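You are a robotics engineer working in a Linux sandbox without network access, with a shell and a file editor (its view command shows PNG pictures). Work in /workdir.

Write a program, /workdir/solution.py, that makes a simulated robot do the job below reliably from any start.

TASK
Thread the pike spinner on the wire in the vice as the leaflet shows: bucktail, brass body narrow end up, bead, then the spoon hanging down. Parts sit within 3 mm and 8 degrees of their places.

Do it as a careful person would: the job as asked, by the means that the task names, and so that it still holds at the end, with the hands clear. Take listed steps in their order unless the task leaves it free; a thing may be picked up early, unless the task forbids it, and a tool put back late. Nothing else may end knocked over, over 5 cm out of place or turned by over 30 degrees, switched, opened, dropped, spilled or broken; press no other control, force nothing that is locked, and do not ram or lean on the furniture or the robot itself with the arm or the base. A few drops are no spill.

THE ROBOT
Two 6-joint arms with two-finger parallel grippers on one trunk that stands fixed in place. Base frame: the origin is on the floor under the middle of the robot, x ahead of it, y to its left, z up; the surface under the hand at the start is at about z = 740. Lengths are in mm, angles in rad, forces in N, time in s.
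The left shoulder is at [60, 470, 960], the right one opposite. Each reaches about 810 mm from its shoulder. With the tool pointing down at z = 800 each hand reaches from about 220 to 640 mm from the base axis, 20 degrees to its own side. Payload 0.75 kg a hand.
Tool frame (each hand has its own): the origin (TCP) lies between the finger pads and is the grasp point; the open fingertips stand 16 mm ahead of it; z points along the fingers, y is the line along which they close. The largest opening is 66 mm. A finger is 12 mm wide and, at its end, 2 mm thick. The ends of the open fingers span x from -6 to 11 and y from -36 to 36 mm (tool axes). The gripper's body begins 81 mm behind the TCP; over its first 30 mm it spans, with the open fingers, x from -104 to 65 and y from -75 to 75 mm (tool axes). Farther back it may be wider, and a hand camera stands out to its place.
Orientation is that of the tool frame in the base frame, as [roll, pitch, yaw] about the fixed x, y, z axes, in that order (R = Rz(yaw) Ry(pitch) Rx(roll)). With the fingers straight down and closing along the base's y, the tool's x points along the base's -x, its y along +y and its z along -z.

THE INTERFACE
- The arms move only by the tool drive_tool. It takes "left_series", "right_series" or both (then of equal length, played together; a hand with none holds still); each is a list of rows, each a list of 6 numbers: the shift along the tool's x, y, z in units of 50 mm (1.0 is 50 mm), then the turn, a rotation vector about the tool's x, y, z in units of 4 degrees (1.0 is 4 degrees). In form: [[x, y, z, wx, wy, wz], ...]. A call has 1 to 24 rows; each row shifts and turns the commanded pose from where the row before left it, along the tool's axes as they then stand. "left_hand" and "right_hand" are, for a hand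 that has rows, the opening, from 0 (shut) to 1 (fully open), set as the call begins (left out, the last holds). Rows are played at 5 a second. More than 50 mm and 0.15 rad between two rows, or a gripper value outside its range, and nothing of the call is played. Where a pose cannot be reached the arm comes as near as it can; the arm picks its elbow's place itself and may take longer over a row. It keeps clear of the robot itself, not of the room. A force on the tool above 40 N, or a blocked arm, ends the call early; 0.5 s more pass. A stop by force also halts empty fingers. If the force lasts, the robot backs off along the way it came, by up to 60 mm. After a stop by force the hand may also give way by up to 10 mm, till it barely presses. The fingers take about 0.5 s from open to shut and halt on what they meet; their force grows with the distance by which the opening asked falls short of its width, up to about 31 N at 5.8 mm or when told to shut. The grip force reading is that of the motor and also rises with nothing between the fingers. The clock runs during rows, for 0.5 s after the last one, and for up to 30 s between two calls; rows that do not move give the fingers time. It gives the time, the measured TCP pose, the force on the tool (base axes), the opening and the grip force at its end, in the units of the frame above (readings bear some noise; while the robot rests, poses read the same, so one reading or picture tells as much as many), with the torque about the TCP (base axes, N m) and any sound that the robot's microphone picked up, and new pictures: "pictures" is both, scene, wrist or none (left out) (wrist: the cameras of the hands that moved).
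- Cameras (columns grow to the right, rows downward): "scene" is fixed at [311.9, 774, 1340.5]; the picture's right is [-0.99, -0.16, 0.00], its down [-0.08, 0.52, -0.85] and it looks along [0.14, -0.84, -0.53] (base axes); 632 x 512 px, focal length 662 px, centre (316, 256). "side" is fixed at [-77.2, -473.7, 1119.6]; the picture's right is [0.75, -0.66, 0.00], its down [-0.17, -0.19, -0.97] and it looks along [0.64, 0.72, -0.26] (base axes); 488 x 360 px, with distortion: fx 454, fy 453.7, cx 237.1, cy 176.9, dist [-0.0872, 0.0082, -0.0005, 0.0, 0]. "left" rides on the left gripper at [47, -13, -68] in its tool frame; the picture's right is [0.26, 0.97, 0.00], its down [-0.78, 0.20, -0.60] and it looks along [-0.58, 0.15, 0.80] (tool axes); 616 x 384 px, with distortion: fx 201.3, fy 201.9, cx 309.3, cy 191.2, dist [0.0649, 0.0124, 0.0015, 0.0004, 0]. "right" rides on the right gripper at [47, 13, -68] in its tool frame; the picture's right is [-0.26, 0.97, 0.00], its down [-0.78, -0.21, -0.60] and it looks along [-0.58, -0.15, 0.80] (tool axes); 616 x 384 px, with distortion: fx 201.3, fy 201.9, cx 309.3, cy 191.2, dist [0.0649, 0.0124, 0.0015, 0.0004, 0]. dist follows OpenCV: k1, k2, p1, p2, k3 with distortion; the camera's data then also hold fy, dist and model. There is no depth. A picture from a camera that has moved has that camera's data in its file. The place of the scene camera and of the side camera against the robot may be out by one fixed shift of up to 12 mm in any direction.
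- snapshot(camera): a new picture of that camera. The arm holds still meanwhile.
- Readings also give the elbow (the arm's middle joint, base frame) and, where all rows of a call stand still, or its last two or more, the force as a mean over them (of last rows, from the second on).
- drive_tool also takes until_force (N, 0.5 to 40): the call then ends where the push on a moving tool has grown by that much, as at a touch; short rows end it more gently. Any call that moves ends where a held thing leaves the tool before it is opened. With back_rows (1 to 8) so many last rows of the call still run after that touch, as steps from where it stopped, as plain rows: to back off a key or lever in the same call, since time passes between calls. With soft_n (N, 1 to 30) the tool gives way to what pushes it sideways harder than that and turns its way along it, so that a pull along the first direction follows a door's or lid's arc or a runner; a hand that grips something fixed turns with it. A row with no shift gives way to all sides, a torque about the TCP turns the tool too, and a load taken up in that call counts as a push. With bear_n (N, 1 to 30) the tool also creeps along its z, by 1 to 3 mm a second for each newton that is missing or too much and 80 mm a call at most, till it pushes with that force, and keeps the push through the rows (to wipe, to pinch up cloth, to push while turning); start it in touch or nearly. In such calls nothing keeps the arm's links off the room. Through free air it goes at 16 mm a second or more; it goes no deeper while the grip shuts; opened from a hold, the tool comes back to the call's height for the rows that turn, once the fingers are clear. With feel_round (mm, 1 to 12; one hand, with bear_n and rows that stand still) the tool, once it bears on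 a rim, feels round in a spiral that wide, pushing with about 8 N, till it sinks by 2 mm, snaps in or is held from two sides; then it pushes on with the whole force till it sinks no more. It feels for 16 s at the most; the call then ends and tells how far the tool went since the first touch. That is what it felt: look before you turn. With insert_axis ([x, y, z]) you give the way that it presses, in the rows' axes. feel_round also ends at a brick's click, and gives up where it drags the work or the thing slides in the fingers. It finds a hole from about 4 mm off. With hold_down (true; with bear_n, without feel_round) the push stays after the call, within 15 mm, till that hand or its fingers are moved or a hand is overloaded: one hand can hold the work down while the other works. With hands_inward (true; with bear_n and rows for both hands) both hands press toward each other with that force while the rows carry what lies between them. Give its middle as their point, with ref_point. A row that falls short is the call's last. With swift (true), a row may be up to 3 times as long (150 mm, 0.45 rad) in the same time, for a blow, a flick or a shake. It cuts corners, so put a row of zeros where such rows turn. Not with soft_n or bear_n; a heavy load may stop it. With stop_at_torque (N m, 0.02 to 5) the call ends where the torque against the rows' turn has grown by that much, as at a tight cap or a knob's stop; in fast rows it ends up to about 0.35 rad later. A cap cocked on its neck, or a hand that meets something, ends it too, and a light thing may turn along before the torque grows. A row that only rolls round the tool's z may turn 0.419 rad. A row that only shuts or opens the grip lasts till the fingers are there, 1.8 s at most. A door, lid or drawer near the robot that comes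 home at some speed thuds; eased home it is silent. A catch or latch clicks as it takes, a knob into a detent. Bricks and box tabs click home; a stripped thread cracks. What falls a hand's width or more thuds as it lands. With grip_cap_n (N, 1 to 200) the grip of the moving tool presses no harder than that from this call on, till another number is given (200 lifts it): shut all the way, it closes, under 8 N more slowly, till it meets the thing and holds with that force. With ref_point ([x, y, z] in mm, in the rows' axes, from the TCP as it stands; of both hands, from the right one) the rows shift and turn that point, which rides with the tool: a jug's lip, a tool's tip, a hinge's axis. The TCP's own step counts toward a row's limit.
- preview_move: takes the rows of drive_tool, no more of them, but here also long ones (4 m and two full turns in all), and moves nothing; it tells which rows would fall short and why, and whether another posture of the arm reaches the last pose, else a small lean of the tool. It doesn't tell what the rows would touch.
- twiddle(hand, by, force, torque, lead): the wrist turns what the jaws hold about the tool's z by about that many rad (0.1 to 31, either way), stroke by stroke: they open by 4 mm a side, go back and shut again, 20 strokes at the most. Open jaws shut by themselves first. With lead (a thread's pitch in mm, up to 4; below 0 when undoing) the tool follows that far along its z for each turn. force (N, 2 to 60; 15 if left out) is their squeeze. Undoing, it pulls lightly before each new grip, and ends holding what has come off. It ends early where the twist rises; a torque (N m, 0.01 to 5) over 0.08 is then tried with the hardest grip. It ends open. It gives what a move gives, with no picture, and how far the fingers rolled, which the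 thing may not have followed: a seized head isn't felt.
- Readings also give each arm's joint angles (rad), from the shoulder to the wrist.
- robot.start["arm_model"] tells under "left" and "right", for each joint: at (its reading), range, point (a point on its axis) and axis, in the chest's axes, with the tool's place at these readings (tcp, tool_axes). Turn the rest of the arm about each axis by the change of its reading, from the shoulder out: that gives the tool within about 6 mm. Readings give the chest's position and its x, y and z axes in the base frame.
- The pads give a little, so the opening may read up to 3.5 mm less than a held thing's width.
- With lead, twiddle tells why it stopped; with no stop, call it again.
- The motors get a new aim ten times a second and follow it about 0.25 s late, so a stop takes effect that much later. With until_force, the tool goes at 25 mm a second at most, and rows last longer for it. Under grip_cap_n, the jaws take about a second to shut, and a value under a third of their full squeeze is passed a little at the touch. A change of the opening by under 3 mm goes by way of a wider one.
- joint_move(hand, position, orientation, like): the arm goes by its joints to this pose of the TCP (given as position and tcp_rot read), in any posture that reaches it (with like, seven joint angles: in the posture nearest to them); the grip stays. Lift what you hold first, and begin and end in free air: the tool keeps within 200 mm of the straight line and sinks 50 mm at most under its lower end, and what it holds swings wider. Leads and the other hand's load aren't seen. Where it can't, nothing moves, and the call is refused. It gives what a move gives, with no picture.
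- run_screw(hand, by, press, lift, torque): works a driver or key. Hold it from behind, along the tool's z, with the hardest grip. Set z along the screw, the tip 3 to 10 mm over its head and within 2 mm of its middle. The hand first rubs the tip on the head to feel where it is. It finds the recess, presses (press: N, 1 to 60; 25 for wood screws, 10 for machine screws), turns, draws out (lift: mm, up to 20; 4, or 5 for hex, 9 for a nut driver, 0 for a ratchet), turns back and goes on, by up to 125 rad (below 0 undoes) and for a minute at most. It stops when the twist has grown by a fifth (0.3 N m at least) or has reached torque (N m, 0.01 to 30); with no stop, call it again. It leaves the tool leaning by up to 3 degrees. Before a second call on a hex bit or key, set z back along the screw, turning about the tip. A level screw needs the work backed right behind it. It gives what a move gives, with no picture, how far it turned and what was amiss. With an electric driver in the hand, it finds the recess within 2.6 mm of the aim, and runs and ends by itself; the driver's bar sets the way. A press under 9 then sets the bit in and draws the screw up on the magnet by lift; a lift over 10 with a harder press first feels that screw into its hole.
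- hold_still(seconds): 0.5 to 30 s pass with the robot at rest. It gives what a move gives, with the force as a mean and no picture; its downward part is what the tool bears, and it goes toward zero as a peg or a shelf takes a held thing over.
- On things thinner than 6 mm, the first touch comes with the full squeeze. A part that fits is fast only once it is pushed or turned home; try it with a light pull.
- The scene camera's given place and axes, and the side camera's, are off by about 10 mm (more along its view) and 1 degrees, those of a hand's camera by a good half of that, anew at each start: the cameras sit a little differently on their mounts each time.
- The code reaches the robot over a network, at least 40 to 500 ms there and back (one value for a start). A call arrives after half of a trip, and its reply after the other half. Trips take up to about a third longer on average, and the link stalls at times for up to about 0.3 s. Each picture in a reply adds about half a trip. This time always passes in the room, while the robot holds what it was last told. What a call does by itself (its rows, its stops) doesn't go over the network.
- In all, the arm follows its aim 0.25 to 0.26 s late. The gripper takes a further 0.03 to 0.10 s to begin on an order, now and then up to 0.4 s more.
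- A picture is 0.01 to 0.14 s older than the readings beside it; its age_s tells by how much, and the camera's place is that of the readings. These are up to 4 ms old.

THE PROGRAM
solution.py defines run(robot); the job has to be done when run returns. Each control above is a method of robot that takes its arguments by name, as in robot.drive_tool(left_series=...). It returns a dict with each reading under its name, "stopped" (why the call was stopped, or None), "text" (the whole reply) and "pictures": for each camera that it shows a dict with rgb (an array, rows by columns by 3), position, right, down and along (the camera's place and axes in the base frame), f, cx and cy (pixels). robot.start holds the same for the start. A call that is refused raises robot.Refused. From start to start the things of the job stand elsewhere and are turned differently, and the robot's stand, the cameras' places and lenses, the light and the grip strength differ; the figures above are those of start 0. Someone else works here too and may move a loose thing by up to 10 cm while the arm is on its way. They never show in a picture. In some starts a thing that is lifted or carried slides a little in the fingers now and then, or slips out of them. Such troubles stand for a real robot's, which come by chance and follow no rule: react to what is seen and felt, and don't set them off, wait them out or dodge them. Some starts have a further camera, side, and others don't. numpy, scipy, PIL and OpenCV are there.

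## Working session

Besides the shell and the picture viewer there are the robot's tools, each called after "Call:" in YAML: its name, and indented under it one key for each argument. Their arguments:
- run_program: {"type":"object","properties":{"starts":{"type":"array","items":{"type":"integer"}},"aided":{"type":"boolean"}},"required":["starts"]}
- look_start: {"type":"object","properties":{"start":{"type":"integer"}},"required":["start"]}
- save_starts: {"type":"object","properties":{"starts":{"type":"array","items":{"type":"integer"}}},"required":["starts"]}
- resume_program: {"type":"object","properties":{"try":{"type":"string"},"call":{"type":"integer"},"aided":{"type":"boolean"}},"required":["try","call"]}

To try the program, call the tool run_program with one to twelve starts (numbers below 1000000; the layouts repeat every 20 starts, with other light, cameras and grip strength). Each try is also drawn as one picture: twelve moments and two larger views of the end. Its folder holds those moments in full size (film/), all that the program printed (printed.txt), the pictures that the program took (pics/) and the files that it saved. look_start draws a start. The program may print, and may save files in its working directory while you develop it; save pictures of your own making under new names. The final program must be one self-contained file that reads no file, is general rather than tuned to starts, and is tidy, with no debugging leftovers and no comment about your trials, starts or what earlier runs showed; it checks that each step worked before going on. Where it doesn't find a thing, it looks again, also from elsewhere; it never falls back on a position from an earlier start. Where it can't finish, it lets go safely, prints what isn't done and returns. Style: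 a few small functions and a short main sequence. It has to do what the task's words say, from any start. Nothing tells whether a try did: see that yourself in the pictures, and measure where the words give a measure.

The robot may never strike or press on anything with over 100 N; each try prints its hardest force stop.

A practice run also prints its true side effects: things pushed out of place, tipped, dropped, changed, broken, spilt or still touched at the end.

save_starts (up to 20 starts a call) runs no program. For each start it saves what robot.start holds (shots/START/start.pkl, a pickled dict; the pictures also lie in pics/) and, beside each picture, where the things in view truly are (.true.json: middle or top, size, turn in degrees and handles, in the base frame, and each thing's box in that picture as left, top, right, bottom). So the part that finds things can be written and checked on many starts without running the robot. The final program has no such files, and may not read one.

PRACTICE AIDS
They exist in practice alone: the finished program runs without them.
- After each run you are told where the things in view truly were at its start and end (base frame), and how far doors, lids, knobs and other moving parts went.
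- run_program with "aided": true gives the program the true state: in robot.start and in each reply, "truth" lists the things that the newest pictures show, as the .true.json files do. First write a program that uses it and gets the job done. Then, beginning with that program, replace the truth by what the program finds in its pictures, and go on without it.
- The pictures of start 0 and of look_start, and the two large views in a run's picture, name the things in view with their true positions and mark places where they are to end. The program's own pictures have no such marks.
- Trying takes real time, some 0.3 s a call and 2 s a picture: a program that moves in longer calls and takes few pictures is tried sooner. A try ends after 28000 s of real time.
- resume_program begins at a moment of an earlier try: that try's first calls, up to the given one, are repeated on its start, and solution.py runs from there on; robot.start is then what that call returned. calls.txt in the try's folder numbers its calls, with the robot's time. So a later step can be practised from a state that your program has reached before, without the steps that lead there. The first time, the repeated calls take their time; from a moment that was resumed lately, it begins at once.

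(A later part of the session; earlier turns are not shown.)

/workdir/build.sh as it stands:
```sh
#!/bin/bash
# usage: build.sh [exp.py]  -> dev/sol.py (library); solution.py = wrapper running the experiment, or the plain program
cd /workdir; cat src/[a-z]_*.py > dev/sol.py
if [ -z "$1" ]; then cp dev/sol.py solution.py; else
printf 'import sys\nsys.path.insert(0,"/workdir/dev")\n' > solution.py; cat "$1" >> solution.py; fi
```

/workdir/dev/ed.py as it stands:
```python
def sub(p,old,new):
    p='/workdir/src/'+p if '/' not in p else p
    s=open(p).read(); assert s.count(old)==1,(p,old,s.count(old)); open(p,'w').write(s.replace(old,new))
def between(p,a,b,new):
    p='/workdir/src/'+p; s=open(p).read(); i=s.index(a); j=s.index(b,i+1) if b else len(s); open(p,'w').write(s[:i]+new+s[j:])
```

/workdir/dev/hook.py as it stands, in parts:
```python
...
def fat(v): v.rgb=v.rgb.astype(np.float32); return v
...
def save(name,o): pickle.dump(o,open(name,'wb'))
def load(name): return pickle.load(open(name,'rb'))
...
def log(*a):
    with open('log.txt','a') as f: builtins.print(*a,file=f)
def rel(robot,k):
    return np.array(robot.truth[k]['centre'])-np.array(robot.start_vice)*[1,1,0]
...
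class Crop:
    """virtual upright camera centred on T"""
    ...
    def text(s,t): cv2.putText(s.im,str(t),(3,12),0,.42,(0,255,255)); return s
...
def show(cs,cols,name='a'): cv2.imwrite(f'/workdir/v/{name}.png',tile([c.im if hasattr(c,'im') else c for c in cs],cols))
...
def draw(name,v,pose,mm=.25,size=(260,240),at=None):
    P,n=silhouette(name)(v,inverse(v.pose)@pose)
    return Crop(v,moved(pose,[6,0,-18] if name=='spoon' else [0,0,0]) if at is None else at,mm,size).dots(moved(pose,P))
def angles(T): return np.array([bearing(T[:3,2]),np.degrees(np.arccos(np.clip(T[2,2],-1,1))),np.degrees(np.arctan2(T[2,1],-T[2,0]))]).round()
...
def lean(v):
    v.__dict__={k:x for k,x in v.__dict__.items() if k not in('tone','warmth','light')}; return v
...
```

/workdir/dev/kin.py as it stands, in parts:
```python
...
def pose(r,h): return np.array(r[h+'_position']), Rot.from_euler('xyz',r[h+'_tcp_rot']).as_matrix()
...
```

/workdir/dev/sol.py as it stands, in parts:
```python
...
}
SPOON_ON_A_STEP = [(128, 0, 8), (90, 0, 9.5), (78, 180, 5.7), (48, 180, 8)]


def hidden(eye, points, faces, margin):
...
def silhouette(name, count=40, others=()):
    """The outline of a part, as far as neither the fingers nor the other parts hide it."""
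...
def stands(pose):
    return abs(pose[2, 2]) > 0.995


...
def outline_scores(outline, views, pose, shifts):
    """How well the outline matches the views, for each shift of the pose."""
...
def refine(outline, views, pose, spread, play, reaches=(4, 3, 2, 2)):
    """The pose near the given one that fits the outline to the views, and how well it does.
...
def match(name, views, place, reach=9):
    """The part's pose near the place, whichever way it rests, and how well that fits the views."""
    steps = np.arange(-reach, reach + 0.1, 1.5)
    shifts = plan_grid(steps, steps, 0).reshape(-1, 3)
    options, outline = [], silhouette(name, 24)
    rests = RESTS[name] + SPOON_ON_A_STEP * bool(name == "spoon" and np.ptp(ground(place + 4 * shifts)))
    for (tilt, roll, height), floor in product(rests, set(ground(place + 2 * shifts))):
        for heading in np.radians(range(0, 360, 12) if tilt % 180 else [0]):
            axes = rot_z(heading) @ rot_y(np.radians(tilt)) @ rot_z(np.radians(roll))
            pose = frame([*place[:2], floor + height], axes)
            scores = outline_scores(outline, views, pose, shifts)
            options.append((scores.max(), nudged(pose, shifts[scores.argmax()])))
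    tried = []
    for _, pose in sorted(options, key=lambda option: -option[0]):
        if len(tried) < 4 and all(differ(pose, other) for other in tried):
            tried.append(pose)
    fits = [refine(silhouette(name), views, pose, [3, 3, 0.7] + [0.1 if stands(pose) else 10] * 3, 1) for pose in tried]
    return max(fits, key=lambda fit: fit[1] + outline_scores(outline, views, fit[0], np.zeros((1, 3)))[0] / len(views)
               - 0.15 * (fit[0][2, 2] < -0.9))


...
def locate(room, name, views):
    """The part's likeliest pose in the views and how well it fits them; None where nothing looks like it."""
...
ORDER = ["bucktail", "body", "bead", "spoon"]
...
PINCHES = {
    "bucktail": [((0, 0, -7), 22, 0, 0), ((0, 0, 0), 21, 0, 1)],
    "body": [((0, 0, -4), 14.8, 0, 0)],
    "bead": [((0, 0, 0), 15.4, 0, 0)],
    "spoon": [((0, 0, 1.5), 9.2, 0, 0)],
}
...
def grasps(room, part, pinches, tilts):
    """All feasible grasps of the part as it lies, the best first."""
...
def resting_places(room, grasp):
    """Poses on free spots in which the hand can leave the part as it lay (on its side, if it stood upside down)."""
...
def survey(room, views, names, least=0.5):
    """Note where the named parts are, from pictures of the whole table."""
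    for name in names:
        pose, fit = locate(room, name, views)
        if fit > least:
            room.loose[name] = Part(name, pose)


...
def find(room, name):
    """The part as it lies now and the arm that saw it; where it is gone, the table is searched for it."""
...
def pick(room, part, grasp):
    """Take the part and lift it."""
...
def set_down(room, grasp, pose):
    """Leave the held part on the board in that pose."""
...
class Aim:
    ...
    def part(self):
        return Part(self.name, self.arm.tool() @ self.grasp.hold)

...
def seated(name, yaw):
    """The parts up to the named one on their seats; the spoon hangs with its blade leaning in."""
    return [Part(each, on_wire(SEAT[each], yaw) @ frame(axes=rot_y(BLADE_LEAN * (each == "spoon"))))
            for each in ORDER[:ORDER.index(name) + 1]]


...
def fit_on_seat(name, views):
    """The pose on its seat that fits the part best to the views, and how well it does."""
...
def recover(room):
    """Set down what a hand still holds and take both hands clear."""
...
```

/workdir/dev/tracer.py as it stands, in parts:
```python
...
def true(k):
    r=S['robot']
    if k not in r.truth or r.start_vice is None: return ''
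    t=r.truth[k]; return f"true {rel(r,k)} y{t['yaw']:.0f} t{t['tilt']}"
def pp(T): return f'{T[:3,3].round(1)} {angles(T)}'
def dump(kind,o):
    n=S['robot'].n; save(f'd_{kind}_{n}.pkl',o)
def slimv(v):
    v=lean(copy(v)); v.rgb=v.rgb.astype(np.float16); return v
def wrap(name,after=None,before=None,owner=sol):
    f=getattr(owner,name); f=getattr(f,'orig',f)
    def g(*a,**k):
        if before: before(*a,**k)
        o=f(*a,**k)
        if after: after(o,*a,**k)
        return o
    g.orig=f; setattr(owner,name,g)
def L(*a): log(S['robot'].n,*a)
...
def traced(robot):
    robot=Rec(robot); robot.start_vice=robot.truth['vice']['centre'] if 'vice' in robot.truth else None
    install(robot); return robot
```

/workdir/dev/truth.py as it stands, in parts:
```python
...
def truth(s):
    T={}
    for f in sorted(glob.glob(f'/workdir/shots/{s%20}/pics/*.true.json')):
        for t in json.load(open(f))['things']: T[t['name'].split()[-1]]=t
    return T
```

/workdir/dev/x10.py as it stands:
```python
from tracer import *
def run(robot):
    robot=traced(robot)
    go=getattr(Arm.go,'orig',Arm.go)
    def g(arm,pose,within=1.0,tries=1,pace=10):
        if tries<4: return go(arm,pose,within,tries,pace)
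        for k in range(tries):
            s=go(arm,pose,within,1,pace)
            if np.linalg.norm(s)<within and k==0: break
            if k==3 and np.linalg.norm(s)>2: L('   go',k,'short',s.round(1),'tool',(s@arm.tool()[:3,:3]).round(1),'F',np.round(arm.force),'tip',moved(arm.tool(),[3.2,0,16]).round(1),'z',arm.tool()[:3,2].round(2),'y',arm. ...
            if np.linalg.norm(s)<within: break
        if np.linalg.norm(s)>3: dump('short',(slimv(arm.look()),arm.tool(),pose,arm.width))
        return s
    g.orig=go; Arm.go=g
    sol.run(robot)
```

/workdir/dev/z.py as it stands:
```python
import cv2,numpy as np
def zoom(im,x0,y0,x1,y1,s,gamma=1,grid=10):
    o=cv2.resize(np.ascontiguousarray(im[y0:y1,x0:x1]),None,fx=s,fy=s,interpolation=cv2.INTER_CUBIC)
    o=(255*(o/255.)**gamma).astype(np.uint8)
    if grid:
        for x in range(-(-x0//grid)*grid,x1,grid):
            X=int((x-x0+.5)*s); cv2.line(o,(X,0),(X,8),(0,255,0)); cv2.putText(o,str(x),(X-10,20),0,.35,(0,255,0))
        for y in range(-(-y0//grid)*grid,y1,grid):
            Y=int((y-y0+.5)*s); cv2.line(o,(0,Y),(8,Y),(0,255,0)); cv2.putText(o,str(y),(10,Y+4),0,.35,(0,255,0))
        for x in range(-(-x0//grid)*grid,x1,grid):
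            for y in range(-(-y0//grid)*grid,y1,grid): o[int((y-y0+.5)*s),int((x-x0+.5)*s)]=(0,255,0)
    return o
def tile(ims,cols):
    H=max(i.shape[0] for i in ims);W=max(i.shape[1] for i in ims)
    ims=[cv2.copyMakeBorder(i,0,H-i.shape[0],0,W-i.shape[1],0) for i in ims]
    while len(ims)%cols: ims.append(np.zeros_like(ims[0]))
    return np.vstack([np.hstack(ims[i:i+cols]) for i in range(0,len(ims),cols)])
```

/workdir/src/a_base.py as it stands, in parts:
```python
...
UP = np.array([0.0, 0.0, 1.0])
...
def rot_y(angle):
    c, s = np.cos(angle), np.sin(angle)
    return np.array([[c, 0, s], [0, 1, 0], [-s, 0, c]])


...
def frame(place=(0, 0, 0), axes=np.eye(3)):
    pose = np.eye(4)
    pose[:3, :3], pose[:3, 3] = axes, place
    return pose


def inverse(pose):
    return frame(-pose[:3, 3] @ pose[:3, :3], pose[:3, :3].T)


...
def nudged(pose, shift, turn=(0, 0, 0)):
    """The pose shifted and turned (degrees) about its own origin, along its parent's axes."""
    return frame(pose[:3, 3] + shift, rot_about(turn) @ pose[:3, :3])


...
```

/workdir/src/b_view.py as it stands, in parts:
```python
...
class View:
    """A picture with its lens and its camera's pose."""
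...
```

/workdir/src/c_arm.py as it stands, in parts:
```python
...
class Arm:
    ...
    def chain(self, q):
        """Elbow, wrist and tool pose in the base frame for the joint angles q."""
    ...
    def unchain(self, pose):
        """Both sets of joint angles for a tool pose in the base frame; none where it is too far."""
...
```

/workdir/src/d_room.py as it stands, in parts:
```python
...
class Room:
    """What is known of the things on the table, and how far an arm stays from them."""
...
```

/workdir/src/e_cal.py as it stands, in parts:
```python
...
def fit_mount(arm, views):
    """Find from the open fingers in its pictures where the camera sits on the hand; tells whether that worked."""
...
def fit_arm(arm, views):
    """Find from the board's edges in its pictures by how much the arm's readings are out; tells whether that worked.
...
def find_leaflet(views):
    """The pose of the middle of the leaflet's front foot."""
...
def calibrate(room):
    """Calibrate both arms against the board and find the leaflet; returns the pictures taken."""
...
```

```bash
cd /workdir/dev && cat > redo.py <<'E'
"""rebuild calibrated views of a plain run from its pics"""
from hook import *
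import json,os
class Fake:
    def __init__(s,start): s.start=start
def pic(f):
    j=json.load(open(f[:-3]+'json')); j['rgb']=cv2.imread(f)[...,::-1]; return j
def campose(j): return frame(j['position'],Rotation.from_matrix(np.transpose([j[k] for k in('right','down','along')])).as_matrix())
def rebuild(run,s):
    start=load(f'/workdir/shots/{s}/start.pkl'); room=Room(Fake(start))
    fs={int(os.path.basename(f).split('_')[0]):f for f in sorted(glob.glob(f'/workdir/runs/{run}_start{s}/pics/*.png'))}; fs.pop(0)
    nom={a.side:inverse(a.chain(a.joints)[2])@campose(start['pictures'][a.side]) for a in room.arms}
    def view(n,width=66):
        a=room.arms['right' in fs[n]]; j=pic(fs[n])
        a.joints=min(a.unchain(campose(j)@inverse(nom[a.side])),key=lambda q:abs(q[3])); a.width=width
        return View(j,a)
    ns=sorted(fs); views=[]
    for a in room.arms:
        mine=[]
        while len(mine)<5 and a.side in fs[ns[0]]: mine.append(view(ns.pop(0)))
        assert fit_mount(a,mine) and fit_arm(a,mine); views+=mine
    room.leaflet=find_leaflet(views)
    return room,view,fs
E
cat > t80.py <<'E'
from redo import *
room,view,fs=rebuild('054',279)
ov=[view(n) for n in (174,177,181,184,187,193,196,199,203,206)]
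survey(room,ov,['body','bead','spoon'],0.5)
p=room.loose['body'].pose; print(p[:3,3],angles(p))
vs=[view(n) for n in (212,215,218)]
ref=sol.refine; cs=[]
def r(outline,views,pose,*a):
    o=ref(outline,views,pose,*a); print(pose[:3,3],angles(pose),'->',o[0][:3,3],angles(o[0]),round(o[1],2),outline_scores(silhouette('body',24),views,o[0],np.zeros((1,3)))/3)
    cs.extend(draw('body',v,o[0],.2,(240,220),p[:3,3]) for v in views); return o
sol.refine=r
o=match('body',vs,p[:3,3]); print(o[1],angles(o[0]))
if o[1]<.75: o=locate(room,'body',vs); print(o[1],angles(o[0]))
show(cs[:24],6)
save('s279.pkl',([lean(v) for v in vs],p))
E
python t80.py
```

```text
[-140.11 -200.19  747.65] [-20.  92.   4.]
[-140.11 -203.19  747.3 ] [-12.  93.   0.] -> [-141.1  -202.97  747.28] [-16.  90.   2.] 0.58 [0.41]
[-140.11 -201.69  747.3 ] [156.  93.   0.] -> [-140.02 -201.23  747.74] [158.  82.  -4.] 0.58 [0.43]
[-141.61 -203.19  747.3 ] [-48.  93.   0.] -> [-141.2  -203.96  747.85] [-47.  91.  -3.] 0.53 [0.36]
[-141.61 -204.69  747.3 ] [-168.   93.    0.] -> [-142.29 -205.49  747.72] [-178.  106.   -1.] 0.57 [0.34]
0.5833333333333333 [158.  82.  -4.]
[-140.1  -200.69  747.3 ] [-24.  93.   0.] -> [-139.19 -200.41  747.7 ] [-21.  94.   4.] 0.94 [0.4]
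[-140.1  -200.69  747.3 ] [156.  93.   0.] -> [-139.93 -200.8   747.49] [157.  87.  -4.] 0.56 [0.43]
[-140.1  -203.69  747.3 ] [12. 93.  0.] -> [-141.24 -204.61  747.74] [11. 96.  4.] 0.43 [0.34]
[-141.6  -205.19  747.3 ] [-168.   93.    0.] -> [-142.41 -205.54  747.76] [-177.  104.   -2.] 0.57 [0.34]
0.9416666666666667 [-21.  94.   4.]
```

View /workdir/v/a.png

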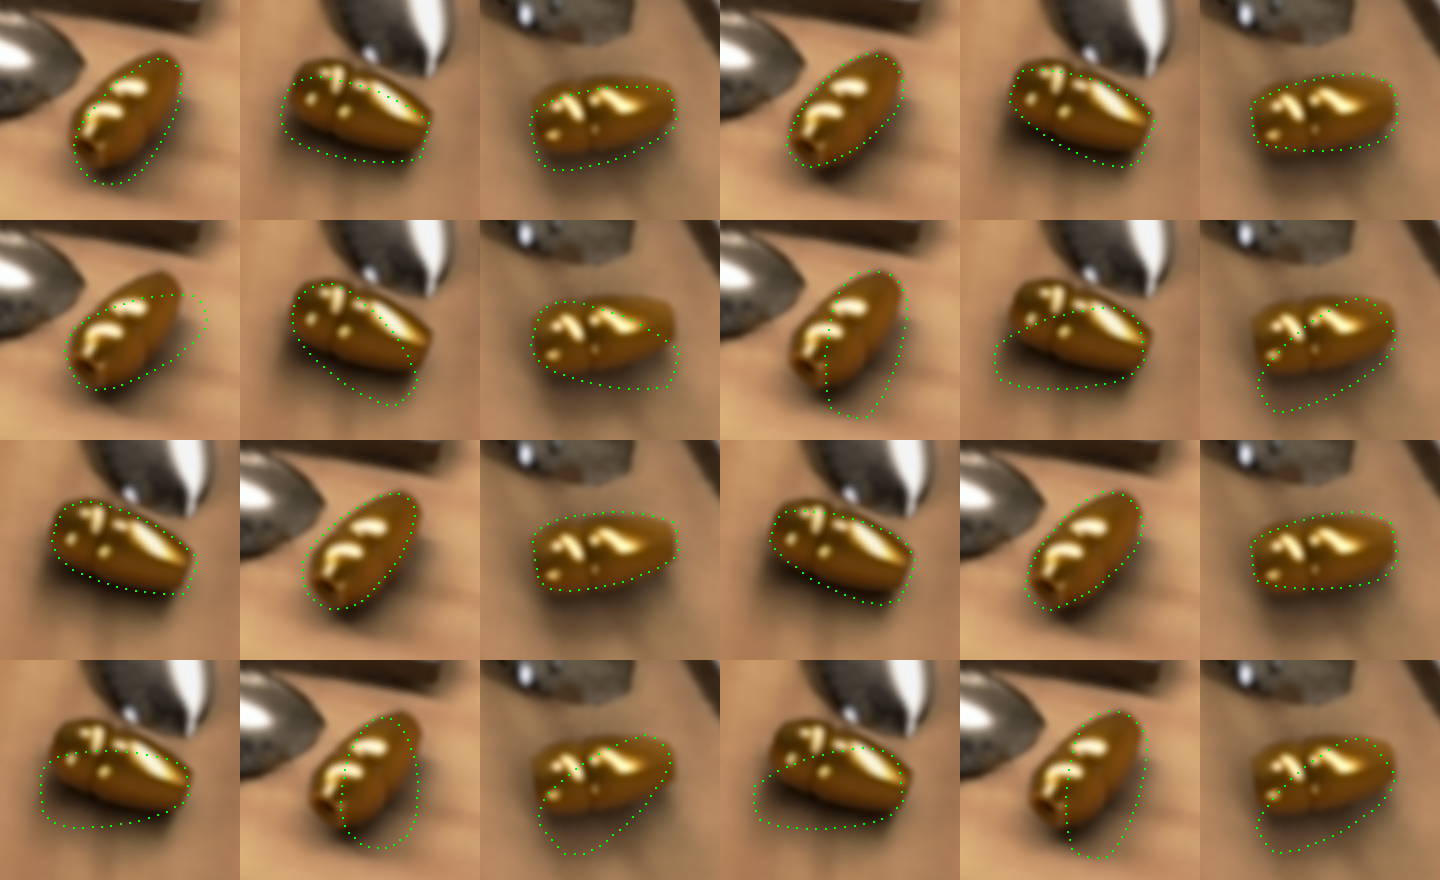

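```bash
cd /workdir/dev && grep -H "seat body" ../runs/*/log.txt | grep -E "866\.\]" | grep -vE "866\.\] y-?[0-9]+ t[0-9] " | cut -c1-200; echo; grep -h "seat body" ../runs/*/log.txt | grep -cE "866\.\] y"; cat > t81.py <<'E'
from redo import *
F=frame(axes=rot_y(np.pi))
def both(views):
    *below,part=seated('body',0)
    return [refine(silhouette('body',60,below),views,p,[0.4,0.4,0.4,1.5,1.5,6],0.5,(3,2,2))[1] for p in (part.pose,part.pose@F)]
R=[]
for f in sorted(glob.glob('../runs/0[45]*/d_seat_*.pkl')):
    name,vs,o,t=load(f)
    if name=='body' and t and abs(t['centre'][2]-866)<2: R.append(both([fat(v) for v in vs])+[t['tilt']]); 
R=np.array(R); print(len(R)); k=np.argsort(R[:,0]-R[:,1]); print(R[k[:8]]); print(np.quantile(R,[0,.05,.5,.95,1],axis=0))
room,view,fs=rebuild('054',279); vs=[view(294),view(300)]; print(fit_on_seat('body',vs)[1],both(vs))
E
python t81.py
```

```text
111
77
[[0.86 0.75 0.  ]
 [0.71 0.57 0.  ]
 [0.76 0.62 0.  ]
 [0.8  0.63 0.  ]
 [0.83 0.66 0.  ]
 [0.8  0.62 0.  ]
 [0.86 0.69 0.  ]
 [0.89 0.71 0.  ]]
[[0.71 0.5  0.  ]
 [0.79 0.5  0.  ]
 [0.88 0.6  0.  ]
 [0.93 0.69 0.  ]
 [0.95 0.75 0.  ]]
0.6274509803921569 [np.float64(0.6274509803921569), np.float64(0.9122841444270016)]
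```

```bash
cd /workdir/dev && cat > x11.py <<'E'
from tracer import *
def run(robot):
    robot=traced(robot); rng=np.random.default_rng(int(abs(robot.start['pictures']['scene']['rgb'].sum())))
    def m(o,name,views,place,reach=9):
        if traceback.extract_stack()[-3].name=='inspect':
            L('match',name,len(views),round(o[1],2),pp(o[0]),true(name)); dump('lie',(name,[slimv(v) for v in views],place,o,robot.truth[name],rel(robot,name)))
    wrap('match',m)
    room=Room(robot); survey(room,calibrate(room),ORDER)
    for k in range(6):
        try:
            part,arm=sol.find(room,'body')
            if k==5: break
            gs=grasps(room,part,PINCHES['body'],range(-180,180,12))
            if stands(part.pose): gs=sorted(gs,key=lambda g:g.cost+3*abs(g.hold[2,2]))
            sol.SPOTS=[(rng.uniform(-190,-130),rng.uniform(-220,220)) if rng.random()<.6 else (rng.uniform(-120,60),rng.choice([-1,1])*rng.uniform(232,280)) for _ in range(12)]
            for g in gs[:8]:
                h=copy(g)
                if stands(part.pose) and part.pose[2,2]>0: F=frame(axes=rot_y(np.pi)); h.rest=g.rest@F; h.hold=g.hold@F
                else: F=np.eye(4)
                opts=[o for o in islice(resting_places(room,h),8) if o[0]<1]
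                if opts: break
            else: break
            sol.pick(room,part,g); sol.set_down(room,g,nudged(opts[rng.integers(len(opts))][1]@F,-9*UP))
        except Lost as e: print(e); break
        except Trouble as e: print(e); recover(room)
E
cd .. && ./build.sh dev/x11.py
```

```text
(no output)
```

Call:
run_program:
  starts: [279,285,290,293,294,286,287,289,291,280]
  aided: true

```text
start 279: the program ran to its end; ended at 457 s after 253 calls; force stops 0; side effects: none; picture: runs/056_start279/film.png
truly, at the start (base frame, mm): yellow bucktail middle [414.0, 153.0, 770.0], turned 146.0 degrees; brass spinner body middle [451.0, -58.0, 764.0], turned 53.0 degrees; red bead middle [592.0, 318.0, 757.0], turned 7.0 degrees; spinner spoon middle [387.0, -25.0, 744.0], turned -48.0 degrees; spinner vice middle [520.0, 150.0, 846.0], turned -90.0 degrees; spinner board middle [520.0, 150.0, 779.0], turned -90.0 degrees
truly, at the end (base frame, mm): yellow bucktail middle [414.0, 153.0, 770.0], turned 146.0 degrees; brass spinner body middle [576.0, 398.0, 747.0], turned 4.0 degrees; red bead middle [592.0, 318.0, 757.0], turned 7.0 degrees; spinner spoon middle [387.0, -25.0, 744.0], turned -48.0 degrees; spinner vice middle [520.0, 150.0, 846.0], turned -90.0 degrees; spinner board middle [520.0, 150.0, 779.0], turned -90.0 degrees; pike spinner leaflet middle [774.0, 162.0, 873.0], turned -90.0 degrees

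start 285: the program ran to its end; ended at 389 s after 206 calls; force stops 0; side effects: none; picture: runs/056_start285/film.png
truly, at the start (base frame, mm): yellow bucktail middle [522.0, 154.0, 770.0], turned -144.0 degrees; brass spinner body middle [533.0, -285.0, 747.0], turned 23.0 degrees; red bead middle [543.0, -201.0, 757.0], turned -83.0 degrees; spinner spoon middle [367.0, -37.0, 744.0], turned 27.0 degrees; spinner vice middle [520.0, -50.0, 846.0], turned -90.0 degrees; spinner board middle [520.0, -50.0, 779.0], turned -90.0 degrees
truly, at the end (base frame, mm): yellow bucktail middle [522.0, 154.0, 770.0], turned -144.0 degrees; brass spinner body middle [573.0, 196.0, 747.0], turned 107.0 degrees; red bead middle [543.0, -201.0, 757.0], turned -83.0 degrees; spinner spoon middle [367.0, -37.0, 744.0], turned 27.0 degrees; spinner vice middle [520.0, -50.0, 846.0], turned -90.0 degrees; spinner board middle [520.0, -50.0, 779.0], turned -90.0 degrees; pike spinner leaflet middle [771.0, -68.0, 873.0], turned -95.0 degrees

start 290: the program ran to its end; ended at 484 s after 257 calls; force stops 0; side effects: none; picture: runs/056_start290/film.png
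truly, at the start (base frame, mm): yellow bucktail middle [423.0, -34.0, 770.0], turned 1.0 degrees; brass spinner body middle [668.0, 159.0, 747.0], turned -99.0 degrees; red bead middle [547.0, 281.0, 747.0], turned 64.0 degrees; spinner spoon middle [437.0, 9.0, 758.0], turned 152.0 degrees; spinner vice middle [520.0, 50.0, 846.0], turned -90.0 degrees; spinner board middle [520.0, 50.0, 779.0], turned -90.0 degrees
truly, at the end (base frame, mm): yellow bucktail middle [423.0, -34.0, 770.0], turned 1.0 degrees; brass spinner body middle [453.0, 316.0, 747.0], turned -158.0 degrees; red bead middle [547.0, 281.0, 747.0], turned 64.0 degrees; spinner spoon middle [437.0, 9.0, 758.0], turned 152.0 degrees; spinner vice middle [520.0, 50.0, 846.0], turned -90.0 degrees; spinner board middle [520.0, 50.0, 779.0], turned -90.0 degrees; pike spinner leaflet middle [799.0, 59.0, 873.0], turned -87.0 degrees
the left hand stopped: stopped in row 1 (left hand): the held thing left the tool; the commanded pose is now the measured one
the fingers do not get round the body
the fingers do not get round the body
the left hand stopped: stopped in row 1 (left hand): the held thing left the tool; the commanded pose is now the measured one

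start 293: the program ran to its end; ended at 386 s after 199 calls; force stops 0; side effects: none; picture: runs/056_start293/film.png
truly, at the start (base frame, mm): yellow bucktail middle [514.0, -72.0, 770.0], turned 14.0 degrees; brass spinner body middle [541.0, 218.0, 754.0], turned -138.0 degrees; red bead middle [452.0, 23.0, 747.0], turned -11.0 degrees; spinner spoon middle [488.0, -251.0, 744.0], turned 59.0 degrees; spinner vice middle [570.0, 0.0, 846.0], turned -90.0 degrees; spinner board middle [570.0, 0.0, 779.0], turned -90.0 degrees
truly, at the end (base frame, mm): yellow bucktail middle [514.0, -72.0, 770.0], turned 14.0 degrees; brass spinner body middle [555.0, -58.0, 757.0], turned 135.0 degrees; red bead middle [452.0, 23.0, 747.0], turned -11.0 degrees; spinner spoon middle [488.0, -251.0, 744.0], turned 59.0 degrees; spinner vice middle [570.0, 0.0, 846.0], turned -90.0 degrees; spinner board middle [570.0, 0.0, 779.0], turned -90.0 degrees; pike spinner leaflet middle [834.0, 18.0, 873.0], turned -81.0 degrees
the body is not where it was
the right hand stopped: stopped in row 24 (right hand): the held thing left the tool; the commanded pose is now the measured one

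start 294: the program ran to its end; ended at 374 s after 206 calls; force stops 0; side effects: none; picture: runs/056_start294/film.png
truly, at the start (base frame, mm): yellow bucktail middle [501.0, 201.0, 770.0], turned -64.0 degrees; brass spinner body middle [375.0, 78.0, 754.0], turned -81.0 degrees; red bead middle [610.0, 60.0, 757.0], turned 5.0 degrees; spinner spoon middle [416.0, 28.0, 750.0], turned -178.0 degrees; spinner vice middle [520.0, 50.0, 846.0], turned -90.0 degrees; spinner board middle [520.0, 50.0, 779.0], turned -90.0 degrees
truly, at the end (base frame, mm): yellow bucktail middle [501.0, 201.0, 770.0], turned -64.0 degrees; brass spinner body middle [389.0, 56.0, 747.0], turned 109.0 degrees; red bead middle [610.0, 60.0, 757.0], turned 5.0 degrees; spinner spoon middle [416.0, 28.0, 750.0], turned -178.0 degrees; spinner vice middle [520.0, 50.0, 846.0], turned -90.0 degrees; spinner board middle [520.0, 50.0, 779.0], turned -90.0 degrees; pike spinner leaflet middle [786.0, 55.0, 873.0], turned -96.0 degrees

start 286: the program ran to its end; ended at 426 s after 233 calls; force stops 0; side effects: none; picture: runs/056_start286/film.png
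truly, at the start (base frame, mm): yellow bucktail middle [422.0, 239.0, 770.0], turned -6.0 degrees; brass spinner body middle [420.0, 331.0, 764.0], turned 60.0 degrees; red bead middle [383.0, -41.0, 747.0], turned 105.0 degrees; spinner spoon middle [590.0, 213.0, 758.0], turned 137.0 degrees; spinner vice middle [520.0, 150.0, 846.0], turned -90.0 degrees; spinner board middle [520.0, 150.0, 779.0], turned -90.0 degrees; pike spinner leaflet middle [771.0, 164.0, 873.0], turned -84.0 degrees
truly, at the end (base frame, mm): yellow bucktail middle [422.0, 239.0, 770.0], turned -6.0 degrees; brass spinner body middle [355.0, 355.0, 747.0], turned 139.0 degrees; red bead middle [383.0, -41.0, 747.0], turned 105.0 degrees; spinner spoon middle [590.0, 213.0, 758.0], turned 137.0 degrees; spinner vice middle [520.0, 150.0, 846.0], turned -90.0 degrees; spinner board middle [520.0, 150.0, 779.0], turned -90.0 degrees; pike spinner leaflet middle [771.0, 164.0, 873.0], turned -84.0 degrees
the left hand stopped: stopped in row 2 (left hand): the held thing left the tool; the commanded pose is now the measured one

start 287: the program ran to its end; ended at 380 s after 213 calls; force stops 0; side effects: none; picture: runs/056_start287/film.png
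truly, at the start (base frame, mm): yellow bucktail middle [496.0, 305.0, 770.0], turned -56.0 degrees; brass spinner body middle [536.0, -30.0, 764.0], turned 12.0 degrees; red bead middle [437.0, 274.0, 757.0], turned 16.0 degrees; spinner spoon middle [453.0, -112.0, 744.0], turned -148.0 degrees; spinner vice middle [520.0, 150.0, 846.0], turned -90.0 degrees; spinner board middle [520.0, 150.0, 779.0], turned -90.0 degrees
truly, at the end (base frame, mm): yellow bucktail middle [496.0, 305.0, 770.0], turned -56.0 degrees; brass spinner body middle [503.0, -101.0, 747.0], turned 86.0 degrees; red bead middle [437.0, 274.0, 757.0], turned 16.0 degrees; spinner spoon middle [453.0, -112.0, 744.0], turned -148.0 degrees; spinner vice middle [520.0, 150.0, 846.0], turned -90.0 degrees; spinner board middle [520.0, 150.0, 779.0], turned -90.0 degrees; pike spinner leaflet middle [768.0, 122.0, 873.0], turned -92.0 degrees

start 289: the program ran to its end; ended at 489 s after 267 calls; force stops 0; side effects: none; picture: runs/056_start289/film.png
truly, at the start (base frame, mm): yellow bucktail middle [414.0, -24.0, 770.0], turned -162.0 degrees; brass spinner body middle [498.0, -107.0, 764.0], turned -136.0 degrees; red bead middle [401.0, -69.0, 747.0], turned 80.0 degrees; spinner spoon middle [471.0, 191.0, 758.0], turned -125.0 degrees; spinner vice middle [520.0, 50.0, 846.0], turned -90.0 degrees; spinner board middle [520.0, 50.0, 779.0], turned -90.0 degrees
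truly, at the end (base frame, mm): yellow bucktail middle [414.0, -24.0, 770.0], turned -162.0 degrees; brass spinner body middle [358.0, 47.0, 747.0], turned -65.0 degrees; red bead middle [401.0, -69.0, 747.0], turned 80.0 degrees; spinner spoon middle [471.0, 191.0, 758.0], turned -125.0 degrees; spinner vice middle [520.0, 50.0, 846.0], turned -90.0 degrees; spinner board middle [520.0, 50.0, 779.0], turned -90.0 degrees; pike spinner leaflet middle [792.0, 22.0, 873.0], turned -85.0 degrees
the left hand stopped: stopped in row 2 (left hand): the held thing left the tool; the commanded pose is now the measured one
the left hand stopped: stopped in row 1 (left hand): the held thing left the tool; the commanded pose is now the measured one

start 291: the program ran to its end; ended at 365 s after 204 calls; force stops 0; side effects: none; picture: runs/056_start291/film.png
truly, at the start (base frame, mm): yellow bucktail middle [375.0, 52.0, 760.0], turned -35.0 degrees; brass spinner body middle [425.0, 222.0, 764.0], turned 113.0 degrees; red bead middle [428.0, 76.0, 757.0], turned -122.0 degrees; spinner spoon middle [376.0, -35.0, 744.0], turned 110.0 degrees; spinner vice middle [520.0, 150.0, 846.0], turned -90.0 degrees; spinner board middle [520.0, 150.0, 779.0], turned -90.0 degrees; pike spinner leaflet middle [774.0, 159.0, 873.0], turned -92.0 degrees
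truly, at the end (base frame, mm): yellow bucktail middle [375.0, 52.0, 760.0], turned -35.0 degrees; brass spinner body middle [407.0, 428.0, 747.0], turned 69.0 degrees; red bead middle [428.0, 76.0, 757.0], turned -122.0 degrees; spinner spoon middle [376.0, -35.0, 744.0], turned 110.0 degrees; spinner vice middle [520.0, 150.0, 846.0], turned -90.0 degrees; spinner board middle [520.0, 150.0, 779.0], turned -90.0 degrees; pike spinner leaflet middle [774.0, 159.0, 873.0], turned -92.0 degrees

start 280: the program ran to its end; ended at 421 s after 204 calls; force stops 0; side effects: none; picture: runs/056_start280/film.png
truly, at the start (base frame, mm): yellow bucktail middle [379.0, 71.0, 760.0], turned -82.0 degrees; brass spinner body middle [423.0, -58.0, 764.0], turned 108.0 degrees; red bead middle [569.0, 209.0, 757.0], turned 145.0 degrees; spinner spoon middle [436.0, -15.0, 758.0], turned 155.0 degrees; spinner vice middle [520.0, 50.0, 846.0], turned -90.0 degrees; spinner board middle [520.0, 50.0, 779.0], turned -90.0 degrees
truly, at the end (base frame, mm): yellow bucktail middle [379.0, 71.0, 760.0], turned -82.0 degrees; brass spinner body middle [368.0, 136.0, 747.0], turned -91.0 degrees; red bead middle [569.0, 209.0, 757.0], turned 145.0 degrees; spinner spoon middle [436.0, -15.0, 758.0], turned 155.0 degrees; spinner vice middle [520.0, 50.0, 846.0], turned -90.0 degrees; spinner board middle [520.0, 50.0, 779.0], turned -90.0 degrees; pike spinner leaflet middle [784.0, 55.0, 873.0], turned -94.0 degrees
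```

```bash
cd /workdir/dev && cp sol.py sol_v4.py && grep -ln "def match" ../src/* && python - <<'E'
from ed import *
sub('f_part.py','''    fits = [refine(silhouette(name), views, pose, [3, 3, 0.7] + [0.1 if stands(pose) else 10] * 3, 1) for pose in tried]
''','''    fits = [fitted(pose) for pose in tried]
    if name == "body":
        for _ in range(2):
            fits += [fitted(pose @ END_FOR_END) for pose, _ in fits[-len(tried):]]
''')
sub('f_part.py','''whichever way it rests, and how well that fits the views."""
''','''whichever way it rests, and how well that fits the views.

    The body's ends are much alike, so each of its fits is also tried end for end.
    """
    def fitted(pose):
        return refine(silhouette(name), views, pose, [3, 3, 0.7] + [0.1 if stands(pose) else 10] * 3, 1)

''')
sub('f_part.py','''(78, 180, 5.7), (48, 180, 8)]
''','''(78, 180, 5.7), (48, 180, 8)]
END_FOR_END = frame(axes=rot_y(np.pi))
''')
E
cd .. && ./build.sh dev/x10.py && cd dev && cat > t82.py <<'E'
from hook import *
import sol_v4,sys
S=[('279x',)+(lambda v,p:(v,np.array([-139.2,-200.4,747])))(*load('s279.pkl'))]
for f in sorted(glob.glob('../runs/056*/d_lie_*.pkl')):
    name,vs,place,o,t,p=load(f)
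    if np.linalg.norm((p-place)[:2])<25: S.append((f.split('start')[1].replace('/d_lie','')[:-4],[fat(v) for v in vs],o[0][:3,3] if np.linalg.norm(o[0][:3,3]-p)<6 else p))
k=int(sys.argv[1]); R=[]
for tag,vs,p in S[k::2]:
    rng=np.random.default_rng(1); ps=[p+np.r_[rng.uniform(-4,4,2),0] for _ in range(5)]
    a=[sol_v4.match('body',vs,q) for q in ps]; b=[match('body',vs,q) for q in ps]
    best=max(a+b,key=lambda o:o[1]); 
    def s(o): return f'{o[1]:.2f}'+(' ' if o[0][:3,2]@best[0][:3,2]>.97 else '!' if o[0][:3,2]@best[0][:3,2]<-.8 else '?')
    fl=refine(silhouette('body'),vs,best[0]@END_FOR_END,[3,3,.7]+[.1 if stands(best[0]) else 10]*3,1)[1]
    if min(o[1] for o in a+b)<.78 or best[1]-fl<.15: print(tag.ljust(8),*map(s,a),'|',*map(s,b),'| flip',round(fl,2),'stands'*int(stands(best[0])),flush=True)
    R.append((tag,[lean(v) for v in vs],best))
print(len(R)); save(f'/tmp/lie{k}.pkl',R)
E
(OMP_NUM_THREADS=1 python t82.py 0 > /tmp/o0 & OMP_NUM_THREADS=1 python t82.py 1 > /tmp/o1; wait); cat /tmp/o0 /tmp/o1
```

```text
../src/f_part.py
279x     0.63! 0.65! 0.68! 0.96  0.62! | 0.80  0.80  0.83  0.96  0.82  | flip 0.65 
279_253  0.70  0.90  0.85  0.69! 0.71  | 0.78! 0.90  0.85  0.81  0.88  | flip 0.75 
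279_83   0.68  0.62! 0.53! 0.82  0.64  | 0.68  0.70? 0.62  0.82  0.81  | flip 0.55 
285_80   0.95  0.68! 0.94  0.93  0.93  | 0.95  0.94  0.95  0.95  0.93  | flip 0.7 
289_49   0.80  0.80  0.81  0.79  0.80  | 0.83  0.83  0.83  0.84  0.83  | flip 0.72 stands
290_49   0.65? 0.70  0.68  0.86  0.66? | 0.68  0.70  0.68  0.87  0.66? | flip 0.65 
291_141  0.95  0.95  0.96  0.95  0.68  | 0.96  0.97  0.96  0.97  0.68  | flip 0.58 
293_49   0.79  0.79  0.78  0.79  0.78  | 0.79  0.79  0.79  0.79  0.79  | flip 0.64 stands
294_49   0.76  0.78  0.75  0.75  0.78  | 0.76  0.78  0.75  0.75  0.78  | flip 0.68 stands
29
279_158  0.61! 0.63! 0.60? 0.57? 0.62! | 0.61! 0.98  0.97  0.63  0.98  | flip 0.62 
279_49   0.86  0.86  0.85  0.85  0.85  | 0.86  0.86  0.86  0.86  0.86  | flip 0.76 stands
280_49   0.88  0.88  0.88  0.88  0.76  | 0.88  0.89  0.89  0.88  0.89  | flip 0.8 stands
286_49   0.87  0.86  0.86  0.87  0.86  | 0.87  0.86  0.86  0.87  0.86  | flip 0.75 stands
287_110  0.80  0.78  0.80  0.78  0.80  | 0.94  0.93  0.93  0.95  0.94  | flip 0.57 
287_213  0.57  0.57! 0.60  0.60  0.66  | 0.63  0.60  0.61  0.62  0.76  | flip 0.61 
287_81   0.64  0.68  0.69  0.66  0.66! | 0.64  0.68  0.69  0.69! 0.67! | flip 0.64 
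289_80   0.95  0.57? 0.96  0.96  0.72! | 0.95  0.66  0.96  0.96  0.95  | flip 0.61 
291_111  0.71  0.75  0.71  0.85  0.71  | 0.71  0.75  0.71  0.85  0.79  | flip 0.66 
293_106  0.67! 0.59  0.82  0.73  0.81  | 0.93  0.82  0.85  0.93  0.93  | flip 0.59 
293_199  0.84  0.84  0.84  0.64  0.84  | 0.84  0.84  0.84  0.64  0.84  | flip 0.52 
293_83   0.74  0.73  0.74  0.76  0.82  | 0.93  0.93  0.93  0.82  0.93  | flip 0.59 
29
```

```bash
cd /workdir/dev && cp /tmp/lie0.pkl /tmp/lie1.pkl /tmp/ 2>/dev/null; cat > t83.py <<'E'
from hook import *
R={t:(v,b) for t,v,b in load('/tmp/lie0.pkl')+load('/tmp/lie1.pkl')}
cs=[]
for t in('287_213','287_81','279_253','279_83','290_49'):
    vs,b=R[t]
    for v in vs: cs.append(draw('body',v,b[0],.22,(220,190)).text(t))
    for v in vs:
        w=copy(v); g=np.log((v.rgb[...,0]+v.rgb[...,1]+20)/(2*v.rgb[...,2]+20)); w.rgb=np.repeat(g[...,None]*170,3,2)
        cs.append(Crop(w,b[0][:3,3],.22,(220,190),1))
show(cs,6)
E
python t83.py
```

```text
(no output)
```

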